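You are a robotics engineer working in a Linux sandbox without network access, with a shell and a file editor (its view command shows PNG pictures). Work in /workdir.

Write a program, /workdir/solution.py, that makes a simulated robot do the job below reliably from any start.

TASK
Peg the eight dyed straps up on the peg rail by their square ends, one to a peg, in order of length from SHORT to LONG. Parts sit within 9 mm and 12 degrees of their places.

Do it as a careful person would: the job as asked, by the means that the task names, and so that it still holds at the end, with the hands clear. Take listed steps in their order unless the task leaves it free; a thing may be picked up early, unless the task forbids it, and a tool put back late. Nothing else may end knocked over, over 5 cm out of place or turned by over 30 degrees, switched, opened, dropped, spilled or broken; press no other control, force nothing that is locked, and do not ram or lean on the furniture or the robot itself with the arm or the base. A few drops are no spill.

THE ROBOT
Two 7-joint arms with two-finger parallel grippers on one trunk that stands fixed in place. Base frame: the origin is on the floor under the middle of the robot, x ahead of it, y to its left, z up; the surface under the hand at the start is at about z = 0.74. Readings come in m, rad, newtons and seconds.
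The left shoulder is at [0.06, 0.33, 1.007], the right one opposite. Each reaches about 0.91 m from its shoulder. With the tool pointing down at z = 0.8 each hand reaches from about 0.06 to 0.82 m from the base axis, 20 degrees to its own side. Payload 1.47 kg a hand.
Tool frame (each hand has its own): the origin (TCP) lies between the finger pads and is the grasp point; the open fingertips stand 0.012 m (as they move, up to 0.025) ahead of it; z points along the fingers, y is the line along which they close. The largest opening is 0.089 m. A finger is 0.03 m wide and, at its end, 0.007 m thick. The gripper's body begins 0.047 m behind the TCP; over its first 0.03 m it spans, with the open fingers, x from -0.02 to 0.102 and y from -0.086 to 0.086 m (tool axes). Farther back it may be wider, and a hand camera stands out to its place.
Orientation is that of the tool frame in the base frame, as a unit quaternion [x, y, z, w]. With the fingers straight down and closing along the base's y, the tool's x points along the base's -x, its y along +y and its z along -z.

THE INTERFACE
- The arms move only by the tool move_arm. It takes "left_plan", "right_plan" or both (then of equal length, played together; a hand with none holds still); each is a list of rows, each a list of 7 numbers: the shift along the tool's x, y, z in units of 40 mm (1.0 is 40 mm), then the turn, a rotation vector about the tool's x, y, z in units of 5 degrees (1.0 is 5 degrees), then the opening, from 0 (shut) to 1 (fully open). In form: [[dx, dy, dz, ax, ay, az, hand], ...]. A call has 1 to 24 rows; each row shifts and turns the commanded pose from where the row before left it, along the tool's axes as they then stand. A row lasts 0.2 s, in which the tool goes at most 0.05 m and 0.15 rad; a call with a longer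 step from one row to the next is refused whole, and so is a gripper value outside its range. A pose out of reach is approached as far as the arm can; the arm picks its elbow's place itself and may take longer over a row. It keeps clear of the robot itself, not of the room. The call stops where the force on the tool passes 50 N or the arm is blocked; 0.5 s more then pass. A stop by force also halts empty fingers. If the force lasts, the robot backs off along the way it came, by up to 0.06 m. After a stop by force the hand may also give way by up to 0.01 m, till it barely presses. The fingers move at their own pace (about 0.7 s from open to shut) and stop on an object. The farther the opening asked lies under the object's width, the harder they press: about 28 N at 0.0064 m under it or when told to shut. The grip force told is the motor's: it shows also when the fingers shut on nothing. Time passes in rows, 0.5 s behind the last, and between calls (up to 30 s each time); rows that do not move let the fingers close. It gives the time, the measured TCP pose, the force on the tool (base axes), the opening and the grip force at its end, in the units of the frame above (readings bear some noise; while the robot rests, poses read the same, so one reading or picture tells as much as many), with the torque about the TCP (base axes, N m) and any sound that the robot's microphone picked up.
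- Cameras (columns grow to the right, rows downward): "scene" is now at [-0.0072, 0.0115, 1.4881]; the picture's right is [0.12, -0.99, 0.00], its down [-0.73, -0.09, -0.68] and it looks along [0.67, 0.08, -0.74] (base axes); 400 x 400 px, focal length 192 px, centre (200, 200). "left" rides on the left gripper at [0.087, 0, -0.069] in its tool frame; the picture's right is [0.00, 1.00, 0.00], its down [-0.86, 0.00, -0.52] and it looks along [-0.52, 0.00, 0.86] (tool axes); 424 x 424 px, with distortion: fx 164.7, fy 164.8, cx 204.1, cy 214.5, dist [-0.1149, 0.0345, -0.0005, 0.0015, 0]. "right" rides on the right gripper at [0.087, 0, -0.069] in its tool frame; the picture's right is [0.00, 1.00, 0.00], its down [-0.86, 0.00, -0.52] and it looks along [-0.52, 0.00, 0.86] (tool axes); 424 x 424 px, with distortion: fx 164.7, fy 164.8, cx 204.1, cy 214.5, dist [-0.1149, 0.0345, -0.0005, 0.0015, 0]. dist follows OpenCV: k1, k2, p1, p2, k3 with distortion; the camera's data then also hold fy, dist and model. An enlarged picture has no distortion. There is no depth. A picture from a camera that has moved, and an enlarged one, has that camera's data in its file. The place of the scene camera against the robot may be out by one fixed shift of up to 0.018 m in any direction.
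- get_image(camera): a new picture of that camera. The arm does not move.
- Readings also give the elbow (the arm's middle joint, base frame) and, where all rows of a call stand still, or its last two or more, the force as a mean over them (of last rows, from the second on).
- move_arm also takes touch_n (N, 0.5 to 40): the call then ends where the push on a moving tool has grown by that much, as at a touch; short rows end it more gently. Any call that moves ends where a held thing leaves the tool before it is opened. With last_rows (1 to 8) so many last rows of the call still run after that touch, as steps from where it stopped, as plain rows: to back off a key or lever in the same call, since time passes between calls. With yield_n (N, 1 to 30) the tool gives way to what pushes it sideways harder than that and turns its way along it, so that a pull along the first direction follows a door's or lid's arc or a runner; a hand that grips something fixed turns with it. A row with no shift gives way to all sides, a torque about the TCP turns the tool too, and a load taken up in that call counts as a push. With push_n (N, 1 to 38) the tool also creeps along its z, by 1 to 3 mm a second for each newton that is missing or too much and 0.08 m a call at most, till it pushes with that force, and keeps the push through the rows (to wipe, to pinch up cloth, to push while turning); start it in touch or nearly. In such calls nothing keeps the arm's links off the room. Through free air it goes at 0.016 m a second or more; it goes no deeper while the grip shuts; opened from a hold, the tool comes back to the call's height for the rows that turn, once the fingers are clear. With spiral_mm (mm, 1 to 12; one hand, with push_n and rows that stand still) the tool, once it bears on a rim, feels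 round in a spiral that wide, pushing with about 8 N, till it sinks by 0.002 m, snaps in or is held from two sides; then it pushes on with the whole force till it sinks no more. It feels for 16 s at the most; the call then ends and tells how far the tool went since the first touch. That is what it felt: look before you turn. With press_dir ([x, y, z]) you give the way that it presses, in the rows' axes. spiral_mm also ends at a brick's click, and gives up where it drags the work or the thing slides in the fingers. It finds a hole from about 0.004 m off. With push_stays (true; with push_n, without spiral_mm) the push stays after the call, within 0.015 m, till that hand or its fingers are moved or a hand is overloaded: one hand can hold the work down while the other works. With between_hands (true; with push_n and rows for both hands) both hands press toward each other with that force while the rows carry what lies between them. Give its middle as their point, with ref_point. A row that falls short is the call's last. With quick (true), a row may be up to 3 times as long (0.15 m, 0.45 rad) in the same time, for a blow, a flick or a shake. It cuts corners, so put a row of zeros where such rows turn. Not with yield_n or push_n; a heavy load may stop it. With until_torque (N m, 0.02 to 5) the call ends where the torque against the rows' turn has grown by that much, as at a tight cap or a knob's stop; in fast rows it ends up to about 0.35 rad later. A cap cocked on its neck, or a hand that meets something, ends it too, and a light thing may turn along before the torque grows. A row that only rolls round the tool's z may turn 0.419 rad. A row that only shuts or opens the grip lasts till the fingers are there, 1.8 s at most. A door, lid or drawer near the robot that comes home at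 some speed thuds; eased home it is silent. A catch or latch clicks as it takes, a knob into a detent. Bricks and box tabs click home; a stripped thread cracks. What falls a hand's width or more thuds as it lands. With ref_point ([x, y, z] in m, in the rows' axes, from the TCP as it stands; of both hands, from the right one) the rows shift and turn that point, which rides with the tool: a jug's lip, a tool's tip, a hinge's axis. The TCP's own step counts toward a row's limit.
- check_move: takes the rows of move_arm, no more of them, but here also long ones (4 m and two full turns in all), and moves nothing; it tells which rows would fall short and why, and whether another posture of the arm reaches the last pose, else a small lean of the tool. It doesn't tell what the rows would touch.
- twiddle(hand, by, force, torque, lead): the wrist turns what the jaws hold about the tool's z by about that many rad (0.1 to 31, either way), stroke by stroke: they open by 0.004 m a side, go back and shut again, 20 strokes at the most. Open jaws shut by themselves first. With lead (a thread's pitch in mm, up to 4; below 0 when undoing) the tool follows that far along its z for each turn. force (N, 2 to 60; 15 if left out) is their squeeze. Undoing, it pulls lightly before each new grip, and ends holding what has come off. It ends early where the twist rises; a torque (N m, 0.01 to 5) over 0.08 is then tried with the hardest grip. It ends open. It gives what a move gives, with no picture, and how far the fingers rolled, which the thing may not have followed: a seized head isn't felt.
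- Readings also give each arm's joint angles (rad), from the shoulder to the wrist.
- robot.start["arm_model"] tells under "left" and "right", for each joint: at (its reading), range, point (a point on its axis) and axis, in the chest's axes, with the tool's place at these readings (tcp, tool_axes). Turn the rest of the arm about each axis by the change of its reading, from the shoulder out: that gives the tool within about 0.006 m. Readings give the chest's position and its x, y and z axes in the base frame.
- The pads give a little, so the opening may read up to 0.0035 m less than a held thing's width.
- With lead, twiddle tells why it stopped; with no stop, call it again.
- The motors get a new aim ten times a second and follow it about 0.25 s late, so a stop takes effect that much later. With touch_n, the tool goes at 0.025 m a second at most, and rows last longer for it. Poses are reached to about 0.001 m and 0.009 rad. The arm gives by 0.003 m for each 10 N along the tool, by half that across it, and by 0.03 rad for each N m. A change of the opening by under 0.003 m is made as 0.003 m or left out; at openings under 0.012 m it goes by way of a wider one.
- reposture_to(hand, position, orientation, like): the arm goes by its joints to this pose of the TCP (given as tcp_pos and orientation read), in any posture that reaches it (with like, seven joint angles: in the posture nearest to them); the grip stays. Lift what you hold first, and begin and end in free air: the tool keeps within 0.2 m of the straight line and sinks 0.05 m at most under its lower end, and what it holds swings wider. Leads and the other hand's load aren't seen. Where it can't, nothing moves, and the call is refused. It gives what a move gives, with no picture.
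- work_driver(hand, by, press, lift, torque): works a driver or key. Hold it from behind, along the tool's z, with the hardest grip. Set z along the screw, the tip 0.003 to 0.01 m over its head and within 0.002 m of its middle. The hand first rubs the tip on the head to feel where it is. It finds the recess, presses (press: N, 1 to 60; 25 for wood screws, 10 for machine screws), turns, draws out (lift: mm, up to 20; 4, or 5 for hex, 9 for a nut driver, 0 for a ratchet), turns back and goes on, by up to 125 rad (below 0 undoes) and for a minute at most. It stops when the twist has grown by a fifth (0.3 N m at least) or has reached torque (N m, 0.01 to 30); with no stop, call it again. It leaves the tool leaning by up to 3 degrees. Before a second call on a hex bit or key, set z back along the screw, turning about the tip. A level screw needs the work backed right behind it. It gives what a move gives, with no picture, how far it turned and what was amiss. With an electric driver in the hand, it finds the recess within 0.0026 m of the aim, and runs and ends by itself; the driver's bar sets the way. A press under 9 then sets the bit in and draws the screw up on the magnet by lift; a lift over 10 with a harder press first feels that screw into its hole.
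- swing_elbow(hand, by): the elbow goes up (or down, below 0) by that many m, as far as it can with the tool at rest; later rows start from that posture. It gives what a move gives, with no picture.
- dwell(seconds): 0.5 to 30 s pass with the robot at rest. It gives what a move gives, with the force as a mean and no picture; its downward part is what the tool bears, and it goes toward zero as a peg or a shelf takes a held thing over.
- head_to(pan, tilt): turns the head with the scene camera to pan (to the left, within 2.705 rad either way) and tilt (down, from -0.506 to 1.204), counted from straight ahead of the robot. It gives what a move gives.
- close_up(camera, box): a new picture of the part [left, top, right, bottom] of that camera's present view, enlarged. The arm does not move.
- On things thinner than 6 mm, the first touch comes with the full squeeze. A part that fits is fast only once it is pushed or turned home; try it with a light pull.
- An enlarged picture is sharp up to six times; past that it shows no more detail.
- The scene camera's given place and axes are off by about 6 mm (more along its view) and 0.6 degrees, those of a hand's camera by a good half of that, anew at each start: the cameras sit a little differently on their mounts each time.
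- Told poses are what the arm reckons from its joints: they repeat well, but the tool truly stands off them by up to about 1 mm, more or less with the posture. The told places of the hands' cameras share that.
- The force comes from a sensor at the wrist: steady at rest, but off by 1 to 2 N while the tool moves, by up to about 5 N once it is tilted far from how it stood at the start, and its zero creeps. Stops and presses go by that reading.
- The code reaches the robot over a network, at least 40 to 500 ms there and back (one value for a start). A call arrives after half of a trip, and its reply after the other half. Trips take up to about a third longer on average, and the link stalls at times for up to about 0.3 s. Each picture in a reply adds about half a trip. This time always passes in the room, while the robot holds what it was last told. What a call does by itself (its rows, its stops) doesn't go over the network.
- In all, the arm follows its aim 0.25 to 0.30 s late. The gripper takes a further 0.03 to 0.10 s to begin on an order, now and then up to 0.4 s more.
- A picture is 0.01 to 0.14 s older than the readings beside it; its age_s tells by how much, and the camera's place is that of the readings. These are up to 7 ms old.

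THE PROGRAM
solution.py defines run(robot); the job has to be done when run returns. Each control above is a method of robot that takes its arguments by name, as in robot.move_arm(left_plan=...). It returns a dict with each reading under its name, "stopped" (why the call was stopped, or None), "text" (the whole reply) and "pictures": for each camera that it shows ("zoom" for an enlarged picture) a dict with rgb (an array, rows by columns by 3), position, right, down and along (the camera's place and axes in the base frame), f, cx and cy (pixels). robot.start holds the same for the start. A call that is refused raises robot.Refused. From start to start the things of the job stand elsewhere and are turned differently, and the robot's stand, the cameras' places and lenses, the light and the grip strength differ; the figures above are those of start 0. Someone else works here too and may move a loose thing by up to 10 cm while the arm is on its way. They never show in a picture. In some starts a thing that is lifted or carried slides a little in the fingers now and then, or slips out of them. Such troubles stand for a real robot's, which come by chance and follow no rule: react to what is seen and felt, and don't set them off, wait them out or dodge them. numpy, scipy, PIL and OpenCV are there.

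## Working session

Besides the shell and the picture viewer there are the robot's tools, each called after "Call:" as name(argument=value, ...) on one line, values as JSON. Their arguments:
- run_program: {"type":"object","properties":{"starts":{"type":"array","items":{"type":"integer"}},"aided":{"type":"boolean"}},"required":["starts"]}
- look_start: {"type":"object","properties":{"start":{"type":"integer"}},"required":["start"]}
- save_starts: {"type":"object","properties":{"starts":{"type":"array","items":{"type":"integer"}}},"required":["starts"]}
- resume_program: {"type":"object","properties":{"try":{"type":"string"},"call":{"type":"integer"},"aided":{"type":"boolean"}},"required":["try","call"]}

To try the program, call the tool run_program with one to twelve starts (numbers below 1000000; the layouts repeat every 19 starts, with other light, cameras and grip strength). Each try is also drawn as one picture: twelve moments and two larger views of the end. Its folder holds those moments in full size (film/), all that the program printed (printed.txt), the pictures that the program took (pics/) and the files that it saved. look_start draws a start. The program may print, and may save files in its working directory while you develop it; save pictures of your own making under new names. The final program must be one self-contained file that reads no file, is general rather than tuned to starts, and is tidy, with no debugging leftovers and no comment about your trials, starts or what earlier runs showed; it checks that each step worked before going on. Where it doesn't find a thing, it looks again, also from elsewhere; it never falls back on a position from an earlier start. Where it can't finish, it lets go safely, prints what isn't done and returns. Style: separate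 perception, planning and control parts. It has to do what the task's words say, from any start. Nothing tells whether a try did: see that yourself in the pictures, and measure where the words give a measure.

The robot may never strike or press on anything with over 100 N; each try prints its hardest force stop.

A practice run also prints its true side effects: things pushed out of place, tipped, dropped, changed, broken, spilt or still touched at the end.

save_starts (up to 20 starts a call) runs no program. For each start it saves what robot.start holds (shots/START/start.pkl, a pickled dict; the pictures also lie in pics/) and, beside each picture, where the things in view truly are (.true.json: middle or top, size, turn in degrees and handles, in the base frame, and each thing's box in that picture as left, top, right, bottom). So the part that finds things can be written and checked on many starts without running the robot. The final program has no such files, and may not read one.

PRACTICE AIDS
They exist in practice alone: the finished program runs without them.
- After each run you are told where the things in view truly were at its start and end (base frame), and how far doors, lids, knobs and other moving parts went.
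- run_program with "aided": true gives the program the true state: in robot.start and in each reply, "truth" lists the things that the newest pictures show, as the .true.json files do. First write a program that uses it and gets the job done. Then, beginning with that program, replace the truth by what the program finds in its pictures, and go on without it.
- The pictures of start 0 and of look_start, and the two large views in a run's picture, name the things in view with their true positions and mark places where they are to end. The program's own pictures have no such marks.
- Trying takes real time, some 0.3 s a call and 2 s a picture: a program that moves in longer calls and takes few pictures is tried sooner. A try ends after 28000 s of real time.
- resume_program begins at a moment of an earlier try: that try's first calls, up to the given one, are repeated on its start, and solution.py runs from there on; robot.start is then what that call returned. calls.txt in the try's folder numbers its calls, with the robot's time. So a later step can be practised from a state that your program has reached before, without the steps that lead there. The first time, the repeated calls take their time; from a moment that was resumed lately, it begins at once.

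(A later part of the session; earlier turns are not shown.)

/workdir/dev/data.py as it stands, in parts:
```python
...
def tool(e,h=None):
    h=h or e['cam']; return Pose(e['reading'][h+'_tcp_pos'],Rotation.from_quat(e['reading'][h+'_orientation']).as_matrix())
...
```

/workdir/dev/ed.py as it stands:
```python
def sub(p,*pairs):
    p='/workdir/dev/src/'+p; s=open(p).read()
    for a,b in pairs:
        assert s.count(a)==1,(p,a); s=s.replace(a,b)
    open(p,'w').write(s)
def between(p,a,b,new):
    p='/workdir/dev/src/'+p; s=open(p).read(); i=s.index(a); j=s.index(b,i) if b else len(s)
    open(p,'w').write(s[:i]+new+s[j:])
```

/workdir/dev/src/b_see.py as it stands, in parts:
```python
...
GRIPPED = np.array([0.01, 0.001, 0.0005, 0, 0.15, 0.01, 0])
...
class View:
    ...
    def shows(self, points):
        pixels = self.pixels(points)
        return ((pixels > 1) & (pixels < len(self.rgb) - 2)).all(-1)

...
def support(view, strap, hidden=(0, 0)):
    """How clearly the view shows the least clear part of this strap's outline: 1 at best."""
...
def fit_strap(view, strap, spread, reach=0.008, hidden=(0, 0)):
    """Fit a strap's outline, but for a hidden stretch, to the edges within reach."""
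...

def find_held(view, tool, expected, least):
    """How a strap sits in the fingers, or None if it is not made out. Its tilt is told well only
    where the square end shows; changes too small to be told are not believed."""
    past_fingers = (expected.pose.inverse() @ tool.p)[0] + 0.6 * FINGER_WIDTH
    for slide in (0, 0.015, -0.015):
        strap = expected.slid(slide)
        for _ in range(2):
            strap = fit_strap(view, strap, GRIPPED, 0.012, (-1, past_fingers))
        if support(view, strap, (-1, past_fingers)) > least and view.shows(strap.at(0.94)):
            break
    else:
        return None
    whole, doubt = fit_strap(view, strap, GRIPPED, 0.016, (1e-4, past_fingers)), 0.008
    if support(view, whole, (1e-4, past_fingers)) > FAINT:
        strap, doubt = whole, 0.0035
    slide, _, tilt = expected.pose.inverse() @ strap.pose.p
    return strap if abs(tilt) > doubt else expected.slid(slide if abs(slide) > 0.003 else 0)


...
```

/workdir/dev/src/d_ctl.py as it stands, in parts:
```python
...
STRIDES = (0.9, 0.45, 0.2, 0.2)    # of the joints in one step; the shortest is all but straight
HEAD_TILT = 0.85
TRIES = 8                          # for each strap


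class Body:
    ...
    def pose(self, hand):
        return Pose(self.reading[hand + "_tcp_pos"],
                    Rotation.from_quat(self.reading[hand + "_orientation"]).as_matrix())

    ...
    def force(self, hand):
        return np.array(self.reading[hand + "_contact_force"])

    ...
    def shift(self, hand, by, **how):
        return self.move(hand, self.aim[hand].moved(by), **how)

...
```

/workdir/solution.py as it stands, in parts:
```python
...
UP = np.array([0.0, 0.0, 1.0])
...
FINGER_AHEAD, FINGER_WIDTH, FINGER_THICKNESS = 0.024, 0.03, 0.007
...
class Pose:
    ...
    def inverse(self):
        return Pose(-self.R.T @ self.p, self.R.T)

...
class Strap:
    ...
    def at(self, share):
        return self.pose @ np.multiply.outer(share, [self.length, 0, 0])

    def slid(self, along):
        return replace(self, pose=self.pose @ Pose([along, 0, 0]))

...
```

```bash
cd /workdir && cat dev/src/e_job.py; cat dev/log1.py dev/fault1.py; cat dev/an.sh; cat dev/ed.py; cat dev/p14.py; cat dev/showlog.py
```

```text
class Job:
    """The steps of the job; each checks its outcome and raises Setback where that is amiss."""

    def __init__(self, robot):
        self.body = Body(robot)
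        self.rail = None
        self.pegs = range(COUNT)    # from SHORT to LONG
        self.lengths = {}           # by peg: the length of the strap that belongs in it
        self.lying = {}             # by peg: where that strap was last seen lying
        self.hung = {}              # by peg: the length of the strap in it
        self.slots = {}             # by peg: where its strap lay at first

    # ---------------------------------------------------------------------------- getting about

    def space(self, hand, other_posture=None, opening=OPENING, load=None):
        if other_posture is None:
            other_posture = self.body.posture(OTHER[hand])
        obstacles = furniture(self.rail, self.hung, [*self.slots.values(), *self.lying.values()])
        return Space(self.body.arms, hand, other_posture, obstacles, opening, load)

    def travel(self, hand, posture, load=None):
        """Go to a posture by a free way; where the arm strays, plan anew with shorter steps."""
        body = self.body
        space = self.space(hand, None, body.width(hand), load)
        for stride in STRIDES:
            path = space.path(body.posture(hand), posture)
            if path and body.follow(hand, path, stride):
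                return
        raise Setback(f"no free way for the {hand} arm")

    def reach(self, hand, pose):
        """Go to a pose in the easiest posture. Tells whether there is one."""
        postures, _, cost = self.space(hand).postures([pose])
        if len(postures):
            self.travel(hand, postures[(cost + 0.3 * norm(postures - PARK)).argmin()])
        return len(postures) > 0

    def park(self, *hands):
        for hand in hands:
            if not self.body.is_in(hand, PARK):
                self.travel(hand, PARK)

    def rehearse(self, hand, poses):
        """Make sure that these straight moves are free. Gives the posture that they end in."""
        posture = self.body.posture(hand)
        last, cost = self.space(hand).trace(posture[None], [self.body.pose(hand)] + poses)
        if not np.isfinite(cost[0]):
            raise Setback(f"no room for the {hand} arm")
        return last[0]

    # ---------------------------------------------------------------------------------- looking

    def sight_rail(self):
        """Find the rail with the head's camera."""
        body = self.body
        for pan, nod in product((0, 0.35, -0.35), (0, -0.25)):
            body.turn_head(pan, HEAD_TILT + nod)
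            ahead = turned(z=pan) @ [(0.55 - nod, y, 1.03) for y in (0.42, -0.42)]
            rail = find_rail(body.look("scene", ahead))
            if rail:
                ends = [rail.peg(-1.8), rail.peg(COUNT + 0.8)]
                self.rail = fit_rail([body.look("scene", ends, 3)], rail)
            if self.rail:
                return
        raise Setback("the peg rail was not found")

    def measure_rail(self):
        """Look at the rail from close by with each hand: this places it, sets the cameras right
        and shows which end is SHORT."""
        body, rough = self.body, self.rail
        for ahead, above, inset in ((-0.1, 0.055, 0), (-0.12, 0.08, 0.5), (-0.09, 0.04, -0.5)):
            views = {}
            for hand in HANDS:
                peg = (COUNT - 1) / 2 - SIDE[hand] * (2 - inset)
                pose = Pose(rough.peg(peg, (ahead, above)), (rough.pose @ turned(y=2.1)).R)
                if not self.reach(hand, pose):
                    continue
                tool, body.correction[hand] = body.pose(hand), Pose()
                fingers = tool @ [(0.015, 0.035, 0.025), (0.015, -0.035, 0.025), (-0.015, 0, -0.02)]
                correction = mount_correction(body.look(hand, fingers, 5), tool, body.width(hand))
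                if correction:
                    body.correction[hand] = correction
                    views[hand] = body.look(hand, [rough.peg(peg + SIDE[hand] * inward)
                                                   for inward in (-3.1 - inset, 1.3)])
                self.park(hand)
            rail = fit_rail(views.values(), rough) if len(views) == len(HANDS) else None
            short = rail and sum(SIDE[hand] * read_sign(views[hand], rail, SIDE[hand])
                                 for hand in HANDS)
            if rail and abs(short) > 0.2:
                self.rail, self.pegs = rail, range(COUNT)[::1 if short > 0 else -1]
                error = (rail.pose.p - rough.pose.p) @ body.cameras["scene"].pose.R
                body.correction["scene"] = Pose(error)
                return
        raise Setback("the pegs and their signs were not made out")

    def scan_table(self, camera, aheads, lefts):
        """The straps that a camera shows on the table, in tiles between these lines."""
        height = TABLE + REST_HEIGHT + STRAP_THICKNESS
        under_rail = np.r_[self.rail.pose.p[:2], height]
        tiles = [[under_rail + self.rail.shift(x, y) for x, y in product(xs, ys)]
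                 for xs, ys in product(zip(aheads, aheads[1:]), zip(lefts, lefts[1:]))]
        views = [self.body.look(camera, tile, 2) for tile in tiles]
        span = max(np.ptp(aheads), np.ptp(lefts)) + 0.2
        view = overhead(views, np.mean(tiles, (0, 1)), span)
        hung = [view.on_level(view.pixels(Strap(self.rail.seat(peg), length).at([0.85])), height)
                for peg, length in self.hung.items()]
        return [strap for strap in find_straps(view, height, LEVEL)
                if self.rail.depth(strap.at(0.5)) < max(aheads) and not any(map(strap.covers, hung))]

    def scans(self):
        """The straps seen on the table, from one viewpoint after another."""
        yield self.scan_table("scene", (-0.34, 0.12), (-0.3, 0, 0.3))
        yield self.scan_table("scene", (0.2, -0.1, -0.4), (-0.55, -0.18, 0.18, 0.55))
        for hand in HANDS:
            over = self.rail.pose @ turned(y=2.75).moved([-0.16, 0.1 * SIDE[hand], 0.03])
            if self.reach(hand, over):
                straps = self.scan_table(hand, (0.15, -0.1, -0.33), (-0.33, 0, 0.33))
                self.park(hand)
                yield straps

    def survey(self):
        """With the arms out of the way, see which straps hang and where the others lie."""
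        rail = self.rail
        self.park(*HANDS)
        if self.hung:
            view = self.body.look("scene", [rail.peg(-1), rail.peg(COUNT, (0, 0.03)),
                                            rail.peg(COUNT / 2, (0, -0.25))], 3)
            self.hung = {peg: length for peg, length in self.hung.items()
                         if hangs(view, Strap(rail.seat(peg), length))}
        self.lying, straps = {}, []
        for seen in self.scans() if len(self.hung) < COUNT else ():
            straps = seen + [strap for strap in straps
                             if not any(other.covers(strap.at([0.5])) for other in seen)]
            self.lengths = self.lengths or rank(straps, self.pegs)
            self.lying = assign(straps, {peg: length for peg, length in self.lengths.items()
                                         if peg not in self.hung})
            if len(self.lying) + len(self.hung) == COUNT:
                break
        self.slots = self.lying | self.slots

    def see_lying(self, hand, expected):
        """How a strap lies, from close by; if need be, looking between wide open fingers."""
        body = self.body
        strap = find_lying(body.look(hand, expected.at([-0.2, 1.2]), 20), expected)
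        if strap is None:
            body.grip(hand, FULL_OPENING)
            strap = find_lying(body.look(hand, expected.at([-0.4, 1.4]), 40), expected)
            body.grip(hand, OPENING)
        if strap is None:
            raise Setback("the strap no longer lies where it was seen")
        return strap

    def see_held(self, hand, held, least=CLEAR):
        """How the strap sits in the hand now, in the tool's frame."""
        tool = self.body.pose(hand)
        expected = replace(held, pose=tool @ held.pose)
        view = self.body.look(hand, expected.at([-0.15, 1.15]), 15)
        seen = find_held(view, tool, expected, least) if self.body.is_laden(hand) else None
        if seen is None:
            raise Setback("the strap is not seen in the hand")
        return replace(held, pose=tool.inverse() @ seen.pose)

    # --------------------------------------------------------------------------------- handling

    def straddle(self, hand, strap, grasp):
        """Lower the open fingers on either side of the strap; where they land on something, try
        farther along it. Gives the moves that fetch the strap from there."""
        body = self.body
        for choice in [grasp] + grasp.nearby(strap):
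            moves = fetch_moves(self.rail, strap, choice.on(strap))
            self.rehearse(hand, moves[1:])
            body.glide(hand, moves[1:2])
            if not body.move(hand, moves[2], touch=4):
                body.shift(hand, 0.0005 * UP)
            if norm(body.pose(hand).p - moves[2].p) < 0.006:
                return moves
            body.glide(hand, moves[1:2])
        raise Setback("no room for the fingers beside the strap")

    def pick(self, carry, strap, moves):
        """Take the strap by its edges and lift it clear. Gives the strap in the tool's frame."""
        body, hand = self.body, carry.hand
        try:
            body.grip(hand, 0)
            if abs(body.width(hand) - STRAP_WIDTH) > 0.004:
                raise Setback("the fingers missed the strap's edges")
            held = centred(replace(strap, pose=body.pose(hand).inverse() @ strap.pose))
            seen = self.see_held(hand, held, FAINT) if carry.to_peg else held
            if norm(seen.at(0.5) - held.at(0.5)) > SAME_LENGTH:
                raise Setback("the strap no longer lies where it was seen")
            body.glide(hand, moves[3:])
        except Setback:
            self.put_down(hand, moves)
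            raise
        return held

    def put_down(self, hand, moves):
        """Fetch backward: lay down whatever the hand holds, and take the hand away."""
        body = self.body
        if body.is_laden(hand):
            body.move(hand, moves[3])
            body.move(hand, moves[2], touch=4)
        body.grip(hand, OPENING)
        body.glide(hand, moves[1::-1])

    def let_go(self):
        """As a last resort, lower what a hand still holds until it touches, and release it."""
        body = self.body
        for hand in filter(body.is_laden, HANDS):
            here = body.pose(hand)
            body.shift(hand, (TABLE - here.p[2]) * UP, touch=4)
            body.grip(hand, OPENING)
            body.move(hand, here)

    def open_peg(self, hand, near):
        """Feel for the peg's tail and press it in; a stretched arm presses on by swinging.
        Gives how much farther off than expected the peg was felt."""
        body, rail = self.body, self.rail
        body.glide(hand, [near])
        if body.shift(hand, rail.shift(PRESS_GAP + 0.009), touch=3, pace=0.002):
            raise Setback("the peg's tail was not felt")
        touched = rail.depth(body.pose(hand).p)
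        step = rail.shift(PRESS_STROKE)
        for _ in range(5):
            body.shift(hand, step, touch=22)
            missing = PRESS_TRAVEL - (rail.depth(body.pose(hand).p) - touched)
            if missing < 0.001 or norm(body.force(hand)) > 25:
                break
            step = rail.shift(min(missing + 0.001, 0.004))
            if body.posture(hand)[3] < STRETCHED:
                reach = body.pose(hand).p - body.arms[hand].points[0]
                step[1] = -step[0] * reach[0] / reach[1]
        if missing > 0.003:
            raise Setback("the peg did not open")
        return touched - rail.depth(near.p) - PRESS_GAP - TOUCH_OVERRUN

    def insert(self, hand, moves, presses):
        """Raise the strap into the peg while the other hand holds that open, and let it shut.
        Where the strap's end meets a jaw, it is tried a little nearer and a little farther."""
        body, helper = self.body, OTHER[hand]
        try:
            felt = np.clip(self.open_peg(helper, presses[1]), -0.004, 0.004)
            for offset in (0, -0.004, 0.004, -0.008, 0.008):
                under, *inside = (pose.moved(self.rail.shift(felt + offset)) for pose in moves[2:5])
                body.glide(hand, [under])
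                free = body.force(hand)[2]
                if all(body.move(hand, pose, touch=6) and body.force(hand)[2] > free - 2.5
                       for pose in inside):
                    return
                body.glide(hand, [under])
            raise Setback("the strap did not go into the peg")
        finally:
            body.glide(helper, presses[1::-1], pace=0.008)

    def try_hold(self, hand, held, peg):
        """Make sure that the peg resists a light pull and that the strap sits well in it."""
        body = self.body
        body.rest()
        slack = body.force(hand)
        body.shift(hand, -0.003 * UP)
        resistance = (body.force(hand) - slack)[2]
        body.shift(hand, 0.003 * UP)
        if resistance < 1.2:
            raise Setback("the peg does not hold the strap")
        middle = body.pose(hand) @ self.see_held(hand, held).at(0.5)
        if norm(middle - replace(held, pose=self.rail.seat(peg)).at(0.5)) > 0.007:
            raise Setback("the strap does not sit well in the peg")

    def hang(self, hand, held, peg):
        """From before the peg: get the strap pegged up, let it go and withdraw."""
        body, rail, helper = self.body, self.rail, OTHER[hand]
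        held = self.see_held(hand, held)
        moves = hang_moves(rail, peg, held)
        seated = self.rehearse(hand, moves[:5])
        press = plan_press(self.space(helper, seated, 0), rail, peg, helper)
        if press is None:
            raise Setback("no room to press the peg")
        presses, posture = press
        body.grip(helper, 0)
        self.travel(helper, posture)
        try:
            body.glide(hand, moves[1:2])
            held = self.see_held(hand, held)
            moves = hang_moves(rail, peg, held)
            body.glide(hand, moves[2:3])
            self.insert(hand, moves, presses)
            self.try_hold(hand, held, peg)
        except Setback:
            body.glide(hand, moves[2::-1], pace=0.008)
            raise
        body.grip(hand, OPENING)
        body.glide(hand, moves[5:])
        self.hung[peg] = held.length
        del self.lying[peg]
        pegged = replace(held, pose=rail.seat(peg))
        if not hangs(body.look(hand, pegged.at([-0.3, 1.15]), 15), pegged):
            raise Setback("the strap is not seen in its peg")

    def approach(self, peg, attempt):
        """Bring a hand to a peg's strap, planning anew if that turns out to lie otherwise. Later
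        attempts take later plans."""
        body = self.body
        for _ in range(3):
            expected = self.lying[peg]
            carries = plan_carries({hand: self.space(hand, PARK) for hand in HANDS},
                                   {hand: body.posture(hand) for hand in HANDS},
                                   self.rail, expected, peg, self.slots[peg])
            carries = list(islice(carries, attempt // 2 + 1))
            if not carries:
                raise Setback("the strap lies out of reach")
            carry = carries[-1]
            self.park(OTHER[carry.hand])
            body.grip(carry.hand, OPENING)
            self.travel(carry.hand, carry.fetching)
            self.lying[peg] = self.see_lying(carry.hand, expected)
            if norm(self.lying[peg].at([0, 1]) - expected.at([0, 1])).max() < 0.012:
                break
        return carry

    def bring(self, peg, attempt):
        """Fetch a peg's strap, and hang it up or lay it ready for that. If that goes wrong, the
        strap is laid where it was taken."""
        carry = self.approach(peg, attempt)
        body, hand = self.body, carry.hand
        moves = self.straddle(hand, self.lying[peg], carry.grasp)
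        held = self.pick(carry, self.lying[peg], moves)
        lifted = body.posture(hand)
        try:
            self.travel(hand, carry.delivering, held)
            if carry.to_peg:
                self.hang(hand, held, peg)
            else:
                laying = fetch_moves(self.rail, self.slots[peg], held.pose.inverse())
                body.glide(hand, laying[4:5])
                self.put_down(hand, laying)
                self.lying[peg] = self.slots[peg]
        except Setback:
            self.park(OTHER[hand])
            body.rest()
            if body.is_laden(hand):
                self.travel(hand, lifted, held)
                body.glide(hand, moves[4:5])
                self.put_down(hand, moves)
            raise

    def work(self):
        """The whole job. A strap that keeps giving trouble is left until the others hang."""
        for hand in HANDS:
            self.body.grip(hand, OPENING)
        self.park(*HANDS)
        self.sight_rail()
        self.measure_rail()
        self.survey()
        attempts = [0] * COUNT
        while waiting := [peg for peg in self.pegs if peg in self.lying and attempts[peg] < TRIES]:
            peg = min(waiting, key=lambda peg: attempts[peg] // (TRIES // 2))
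            try:
                self.bring(peg, attempts[peg])
                look_again = len(waiting) == 1
            except Setback as setback:
                print(f"Peg {peg + 1}: {setback}; looking again.")
                self.let_go()
                look_again = True
            attempts[peg] += 1
            if look_again:
                self.survey()


def run(robot):
    job = Job(robot)
    try:
        job.work()
    except Setback as setback:
        print(f"Cannot go on: {setback}.")
    empty = [peg + 1 for peg in range(COUNT) if peg not in job.hung]
    print(f"Not done: no strap hangs in pegs {empty}, counted from the left." if empty
          else "All straps hang in their pegs, from SHORT to LONG.")

import pickle,traceback,time
_out=open('trace.txt','w'); LOG=[]
def note(*a): _out.write(' '.join(map(str,a))+'\n'); _out.flush()
_call=Body.call
def call(self,control,**k):
    try: r=_call(self,control,**k)
    except Setback as e: note('REFUSED',e,k); raise
    if control=='close_up':
        fn=[f.name for f in traceback.extract_stack() if f.name not in('wrapped','<listcomp>')][-3]
        LOG.append(dict(tag=(fn,),cam=k['camera'],box=k['box'],pic=r['pictures']['zoom'],truth=r.get('truth'),cor=self.correction[k['camera']].p,reading={a:b for a,b in self.reading.items() if a not in('pictures','truth','text')}))
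        note('pic',len(LOG)-1,fn,k['camera'])
    h=k.get('hand') or ('left' if 'left_plan' in k else 'right' if 'right_plan' in k else None)
    if h: note(f"t{r['time']:.1f}",control[:4],h[0],r[h+'_tcp_pos'],'F',r[h+'_contact_force'],'w',r[h+'_grip_width'],'dq %.2f'%abs(np.array(k['like'])-r[h+'_joint angles']).max() if 'like' in k else '',(r['stopped'] or '')[:150],*[f'SOUND {v}' for a,v in r.items() if 'sound' in a and v])
    return r
Body.call=call
def fmt(x):
    if isinstance(x,Strap): return f'S({(x.pose.p*1000).round(1).tolist()} d{x.pose.R[:,0].round(3).tolist()} L{x.length*1000:.1f})'
    if isinstance(x,Carry): return f'{x.hand} {x.grasp.station:.3f} {np.degrees(x.grasp.lean):.0f} rev={x.grasp.reverse} peg={x.to_peg}'
    if isinstance(x,Rail): return f'Rail({x.pose.p.round(4).tolist()} {np.degrees(x.pose.R[1,0]):.2f})'
    if isinstance(x,Pose): return str(x.p.round(4).tolist())
    if isinstance(x,(list,tuple)) and x and isinstance(x[0],Strap): return ' '.join(map(fmt,x))
    if isinstance(x,(float,np.floating)): return f'{x:.4f}'
    return str(x) if isinstance(x,(str,int,bool,np.bool_,type(None))) else '_'
def wrap(f,name):
    def wrapped(*a,**k):
        if name in('bring','survey','put_down'): note('=====',name,*map(fmt,a))
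        try: r=f(*a,**k)
        except Setback as e: note('SETBACK',name,e); raise
        note('>',name,*[fmt(x) for x in a if fmt(x)!='_'],'->',fmt(r)); return r
    return wrapped
for n in 'fit_rail mount_correction read_sign find_lying find_held hangs'.split(): globals()[n]=wrap(globals()[n],n)
for n in 'bring survey scan_table open_peg approach put_down see_held'.split(): setattr(Job,n,wrap(getattr(Job,n),n))
_follow=Body.follow
def follow(s,*a):
    r=_follow(s,*a)
    if not r: note('STRAYED',a[0],a[2],s.posture(a[0]).tolist())
    return r
Body.follow=follow
_run=run
def run(robot):
    try: _run(robot)
    finally: note('cpu',time.process_time()); pickle.dump(LOG,open('log.pkl','wb'))

_pu=Job.bring; _pick=Job.pick; _hang=Job.hang; _tr=Job.travel
def bring(s,peg,attempt):
    s.fault=FAULTS.pop(peg,('',))
    if s.fault[0]=='moved': s.lying[peg]=replace(s.lying[peg],pose=s.lying[peg].pose.moved(s.fault[1]))
    return _pu(s,peg,attempt)
def drop(s,h): note('FAULT drop'); s.fault=('',); s.body.grip(h,0.026); s.body.rest(); s.body.grip(h,0)
def pick(s,c,strap,moves):
    h=c.hand
    if s.fault[0]=='slide':
        d=Pose([s.fault[1],0,0.013])@turned(y=np.radians(s.fault[2]))@Pose([0,0,-0.013]); note('FAULT',s.fault)
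        r=_pick(s,c,strap,moves); note('true',fmt(r)); return replace(r,pose=d@r.pose)
    r=_pick(s,c,strap,moves)
    if s.fault[0]=='lift': drop(s,h); raise Setback('fault')
    return r
def travel(s,h,q,load=None):
    if load and s.fault[0]=='mid':
        _tr(s,h,(q+s.body.posture(h))/2,load); drop(s,h); raise Setback('fault')
    return _tr(s,h,q,load)
def hang(s,h,held,peg):
    if s.fault[0]=='stage': drop(s,h)
    return _hang(s,h,held,peg)
Job.bring,Job.pick,Job.hang,Job.travel=bring,pick,hang,travel
#!/bin/bash
for d in /workdir/runs/$1*; do echo "$(basename $d) hung $(grep -c '> bring' $d/trace.txt) felt $(grep '> open_peg' $d/trace.txt | awk '{printf "%.1f ",$NF*1000}') $(grep -E 'SETBACK|REFUSED|STRAYED|SOUND' $d/trace.txt | cut -c1-110 | tr '\n' ';')"; done

def sub(p,*pairs):
    p='/workdir/dev/src/'+p; s=open(p).read()
    for a,b in pairs:
        assert s.count(a)==1,(p,a); s=s.replace(a,b)
    open(p,'w').write(s)
def between(p,a,b,new):
    p='/workdir/dev/src/'+p; s=open(p).read(); i=s.index(a); j=s.index(b,i) if b else len(s)
    open(p,'w').write(s[:i]+new+s[j:])
from data import *
rng=np.random.default_rng(0); R=[]
for s,L in logs():
    C=corrections(L)
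    for e in tag(L,sys.argv[1]):
        _,Ln,p,Rm=e['tag']; T=tool(e); v=View(e['pic'],C[e['cam']]); nom=Strap(T@Pose(p,Rm),Ln); st=Ln/2-0.008
        g=Strap(nom.pose@Pose([st+rng.uniform(-0.015,0.015),0,0])@turned(y=rng.uniform(-0.2,0.2))@Pose([-st,0,0]),Ln); r=[]
        for x in (nom,g):
            x=find_held(v,T,x,FAINT if sys.argv[1]=='gripped' else CLEAR); r+=[np.nan]*2 if x is None else list(1000*(nom.pose.inverse()@x.pose.p)[::2])
        R.append(r)
r=np.array(R); print(sys.argv[1],np.isnan(r).sum(0),(abs(r)>0.01).sum(0),(abs(r)>4).sum(0),np.nanmax(abs(r),0))
import sys,pickle,numpy as np
from PIL import Image, ImageDraw
def mont(items,out,cols,S):
    W=Image.new('RGB',(cols*S,((len(items)-1)//cols+1)*S))
    for i,(rgb,t) in enumerate(items):
        im=Image.fromarray(np.clip(rgb,0,255).astype(np.uint8)); k=S/max(im.size); im=im.resize((int(im.size[0]*k),int(im.size[1]*k)),Image.LANCZOS)
        ImageDraw.Draw(im).text((3,3),t,fill=(255,255,0)); W.paste(im,((i%cols)*S,(i//cols)*S))
    W.save(out)
if __name__=='__main__':
    L=pickle.load(open(sys.argv[1]+'/log.pkl','rb')); tags=sys.argv[4:]
    it=[(e['pic']['rgb'],f"{i} {e['tag'][:2]} {e['cam']}") for i,e in enumerate(L) if 'pic' in e and (not tags or e['tag'][0] in tags or str(i) in tags)]
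    mont(it,'/tmp/m.png',int(sys.argv[2]),int(sys.argv[3])); print(len(it),it[0][0].shape)
```

```bash
cd /workdir/dev && ls bak bak/v1 && grep -n "def find_held" -A18 bak/v1/b_see.py; grep -n "no room for the fingers" -B25 ../runs/028_start105000/trace.txt | head -80
```

```text
bak:
v1

bak/v1:
a_head.py
b_see.py
c_plan.py
d_ctl.py
e_job.py
322:def find_held(view, tool, expected):
323-    """How a strap sits in the fingers, going by its pointed half; None if it is not made out."""
324-    hidden = (-1, (expected.pose.inverse() @ tool.p)[0] + 0.6 * FINGER_WIDTH)
325-    for slide in (0, 0.015, -0.015):
326-        strap = replace(expected, pose=expected.pose @ Pose([slide, 0, 0]))
327-        for _ in range(2):
328-            strap = fit_strap(view, strap, GRIPPED, 0.012, hidden)
329-        if support(view, strap, hidden) > FAINT:
330-            return strap
331-    return None
332-
333-
334-def hangs(view, expected):
335-    """Whether a view shows this strap hanging in its peg."""
336-    hidden = (-1, 0.035)
337-    spread = PEGGED * np.r_[view.shows(expected.at(1.06)), np.ones(6)]
338-    strap = fit_strap(view, expected, spread, 0.01, hidden)
339-    return support(view, strap, hidden) > FAINT and norm(strap.at(0.5) - expected.at(0.5)) < 0.012
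266-pic 39 scan_table scene
267-> scan_table scene -> S([560.8, 101.6, 759.5] d[-0.981, 0.193, 0.0] L199.9) S([548.4, -1.6, 759.5] d[-0.981, 0.194, 0.0] L216.3) S([514.0, -100.5, 759.5] d[-0.981, 0.196, 0.0] L186.7) S([566.0, 206.1, 759.5] d[-0.981, 0.192, 0.0] L170.1) S([624.7, 8.6, 759.5] d[-0.856, 0.518, 0.0] L151.7)
268-> survey -> None
269-===== peg_up _ 3 2
270-t299.4 move r [0.3195, -0.3038, 1.1498] F [0.6, -0.8, 0.0] w 0.036  
271-t301.2 repo r [0.4904, -0.1928, 1.0305] F [1.4, -0.5, -0.6] w 0.036 dq 0.01 
272-t303.0 repo r [0.5109, 0.0469, 0.8451] F [1.0, -0.6, -0.3] w 0.036 dq 0.02 
273-pic 40 peg_up right
274-> find_lying S([624.7, 8.6, 759.5] d[-0.856, 0.518, 0.0] L155.4) -> S([636.3, 12.6, 741.5] d[-0.858, 0.513, 0.0] L153.8)
275-t308.9 move r [0.5729, 0.0503, 0.7823] F [1.0, -0.4, -0.5] w 0.036  
276-t310.6 move r [0.5729, 0.0509, 0.7677] F [1.1, -0.1, 0.1] w 0.036  stopped in row 2 (right hand): the force on the tool changed by as much as was asked; the commanded pose now lies on the row's line, as far along as t
277-t311.6 move r [0.5729, 0.0507, 0.7677] F [0.9, -0.1, -0.1] w 0.036  
278-t312.7 move r [0.5725, 0.0508, 0.7829] F [0.9, -0.6, -0.4] w 0.036  
279-t313.8 move r [0.5883, 0.0413, 0.7818] F [1.0, -0.9, -0.6] w 0.036  
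280-t315.5 move r [0.5882, 0.0417, 0.7675] F [0.8, -0.7, 0.1] w 0.036  stopped in row 2 (right hand): the force on the tool changed by as much as was asked; the commanded pose now lies on the row's line, as far along as t
281-t316.5 move r [0.5882, 0.0418, 0.7675] F [1.0, -0.7, -0.1] w 0.036  
282-t317.4 move r [0.5883, 0.0406, 0.7822] F [1.6, -0.6, -0.1] w 0.036  
283-t318.8 move r [0.5573, 0.0597, 0.7829] F [0.9, -0.8, -0.6] w 0.036  
284-t320.5 move r [0.5572, 0.0599, 0.7677] F [0.8, -0.6, 0.1] w 0.036  stopped in row 2 (right hand): the force on the tool changed by as much as was asked; the commanded pose now lies on the row's line, as far along as t
285-t321.4 move r [0.5571, 0.0599, 0.7677] F [0.9, -0.5, -0.2] w 0.036  
286-t322.5 move r [0.5567, 0.0594, 0.7827] F [1.0, -0.6, -0.6] w 0.036  
287-t323.7 move r [0.5418, 0.0687, 0.7826] F [0.8, -0.4, -0.4] w 0.036  
288-t325.4 move r [0.5424, 0.0686, 0.7677] F [0.7, -0.5, 0.2] w 0.036  stopped in row 2 (right hand): the force on the tool changed by as much as was asked; the commanded pose now lies on the row's line, as far along as t
289-t326.4 move r [0.5424, 0.0687, 0.7677] F [1.2, -0.4, -0.5] w 0.036  
290-t327.4 move r [0.542, 0.0692, 0.7821] F [1.3, -1.1, -0.6] w 0.036  
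291:SETBACK peg_up no room for the fingers beside the strap
--
300-pic 43 scan_table scene
301-> scan_table scene -> S([560.4, 102.8, 759.5] d[-0.984, 0.176, 0.0] L200.0) S([548.4, -1.5, 759.5] d[-0.981, 0.193, 0.0] L216.6) S([513.9, -100.5, 759.5] d[-0.981, 0.196, 0.0] L186.6) S([566.0, 206.1, 759.5] d[-0.981, 0.192, 0.0] L170.1) S([624.7, 8.6, 759.5] d[-0.856, 0.518, 0.0] L151.6)
302-> survey -> None
303-===== peg_up _ 3 3
304-t341.0 move r [0.3192, -0.3037, 1.1493] F [0.7, -0.9, -0.3] w 0.036  
305-t342.8 repo r [0.4907, -0.1899, 1.0306] F [0.8, 0.1, -1.2] w 0.036 dq 0.04 
306-t344.7 repo r [0.5112, 0.0469, 0.8452] F [1.2, -0.1, -0.5] w 0.036 dq 0.02 
307-pic 44 peg_up right
308-> find_lying S([624.7, 8.6, 759.5] d[-0.856, 0.518, 0.0] L155.4) -> S([636.3, 12.2, 741.5] d[-0.858, 0.514, 0.0] L154.3)
309-t349.9 move r [0.573, 0.0503, 0.7824] F [1.4, -0.6, -0.4] w 0.036  
310-t351.6 move r [0.5726, 0.0505, 0.7677] F [1.6, -0.8, -0.2] w 0.036  stopped in row 2 (right hand): the force on the tool changed by as much as was asked; the commanded pose now lies on the row's line, as far along as t
311-t352.6 move r [0.5725, 0.0504, 0.7678] F [1.5, -0.4, -0.6] w 0.036  
312-t353.5 move r [0.5729, 0.0496, 0.7821] F [1.1, -0.1, -0.6] w 0.036  
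313-t354.8 move r [0.5887, 0.0406, 0.7831] F [1.5, 0.1, -0.2] w 0.036  
314-t356.5 move r [0.5884, 0.0407, 0.7676] F [1.1, -0.1, -0.1] w 0.036  stopped in row 2 (right hand): the force on the tool changed by as much as was asked; the commanded pose now lies on the row's line, as far along as t
315-t357.5 move r [0.5884, 0.0406, 0.7676] F [1.0, 0.1, -0.4] w 0.036  
316-t358.4 move r [0.5882, 0.0407, 0.7826] F [1.4, -0.8, -0.9] w 0.036  
317-t359.8 move r [0.5573, 0.0591, 0.7833] F [1.5, -0.5, -0.8] w 0.036  
318-t361.5 move r [0.5568, 0.06, 0.7678] F [1.1, -0.5, 0.1] w 0.036  stopped in row 2 (right hand): the force on the tool changed by as much as was asked; the commanded pose now lies on the row's line, as far along as t
319-t362.5 move r [0.5569, 0.0601, 0.7678] F [1.3, -0.3, -0.3] w 0.036  
320-t363.4 move r [0.5567, 0.0593, 0.7822] F [1.3, -0.2, -0.7] w 0.036  
321-t364.6 move r [0.542, 0.0686, 0.7828] F [1.5, -0.3, -0.6] w 0.036  
322-t366.4 move r [0.5426, 0.0687, 0.7677] F [1.2, -0.7, 0.0] w 0.036  stopped in row 2 (right hand): the force on the tool changed by as much as was asked; the commanded pose now lies on the row's line, as far along as t
323-t367.3 move r [0.5416, 0.0685, 0.7678] F [1.5, -0.6, -0.5] w 0.036  
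324-t368.2 move r [0.5414, 0.0684, 0.7826] F [1.0, -0.3, -0.7] w 0.036  
325:SETBACK peg_up no room for the fingers beside the strap
```

```bash
cd /workdir/dev && python3 - <<'E'
from ed import *
between('b_see.py','def find_held','def hangs','''def find_held(view, tool, expected, least):
    """How a strap sits in the fingers, going by its pointed half, or None if it is not made out.
    Changes that are too small to be told are not believed."""
    hidden = (-1, (expected.pose.inverse() @ tool.p)[0] + 0.6 * FINGER_WIDTH)
    for slide in (0, 0.015, -0.015):
        strap = expected.slid(slide)
        for _ in range(2):
            strap = fit_strap(view, strap, GRIPPED, 0.012, hidden)
        if support(view, strap, hidden) > least and view.shows(strap.at(0.94)):
            slide, _, tilt = expected.pose.inverse() @ strap.pose.p
            return strap if abs(tilt) > 0.008 else expected.slid(slide * (abs(slide) > 0.003))
    return None


''')
sub('e_job.py',('''        body.shift(hand, -0.003 * UP)
        resistance = (body.force(hand) - slack)[2]
        body.shift(hand, 0.003 * UP)
        if resistance < 1.2:''','''        body.shift(hand, -TEST_PULL * UP)
        resistance = (body.force(hand) - slack)[2]
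        body.shift(hand, TEST_PULL * UP)
        if resistance < 1:'''))
sub('d_ctl.py',('HEAD_TILT = 0.85\n','HEAD_TILT = 0.85\nTEST_PULL = 0.0035\n'))
E
for t in held under gripped clamped; do python3 p14.py $t; done
cd /workdir; cat > dev/build.sh <<'E'
#!/bin/bash
cd /workdir
case $1 in
final) cat dev/src/[a-e]_*.py > solution.py;;
log) cat dev/src/[a-e]_*.py dev/log1.py > solution.py;;
fault) cat dev/src/[a-e]_*.py dev/log1.py dev/fault1.py > solution.py; echo "FAULTS=$2" >> solution.py;;
esac
python3 -c "import ast;ast.parse(open('solution.py').read())"
E
chmod +x dev/build.sh; dev/build.sh log
```

```text
held [0 0 0 0] [ 0  0 80 80] [ 0  0  0 36] [ 0.    0.    2.34 11.12]
under [0 0 0 0] [ 1  1 80 80] [ 0  1  0 32] [ 1.24  8.48  2.54 11.15]
gripped [0 0 0 0] [ 0  0 83 84] [ 0  0  1 31] [ 0.    0.   18.29  9.01]
clamped [0 0 0 0] [ 0  0 79 80] [ 0  0  0 36] [ 0.    0.    2.03 11.12]
```

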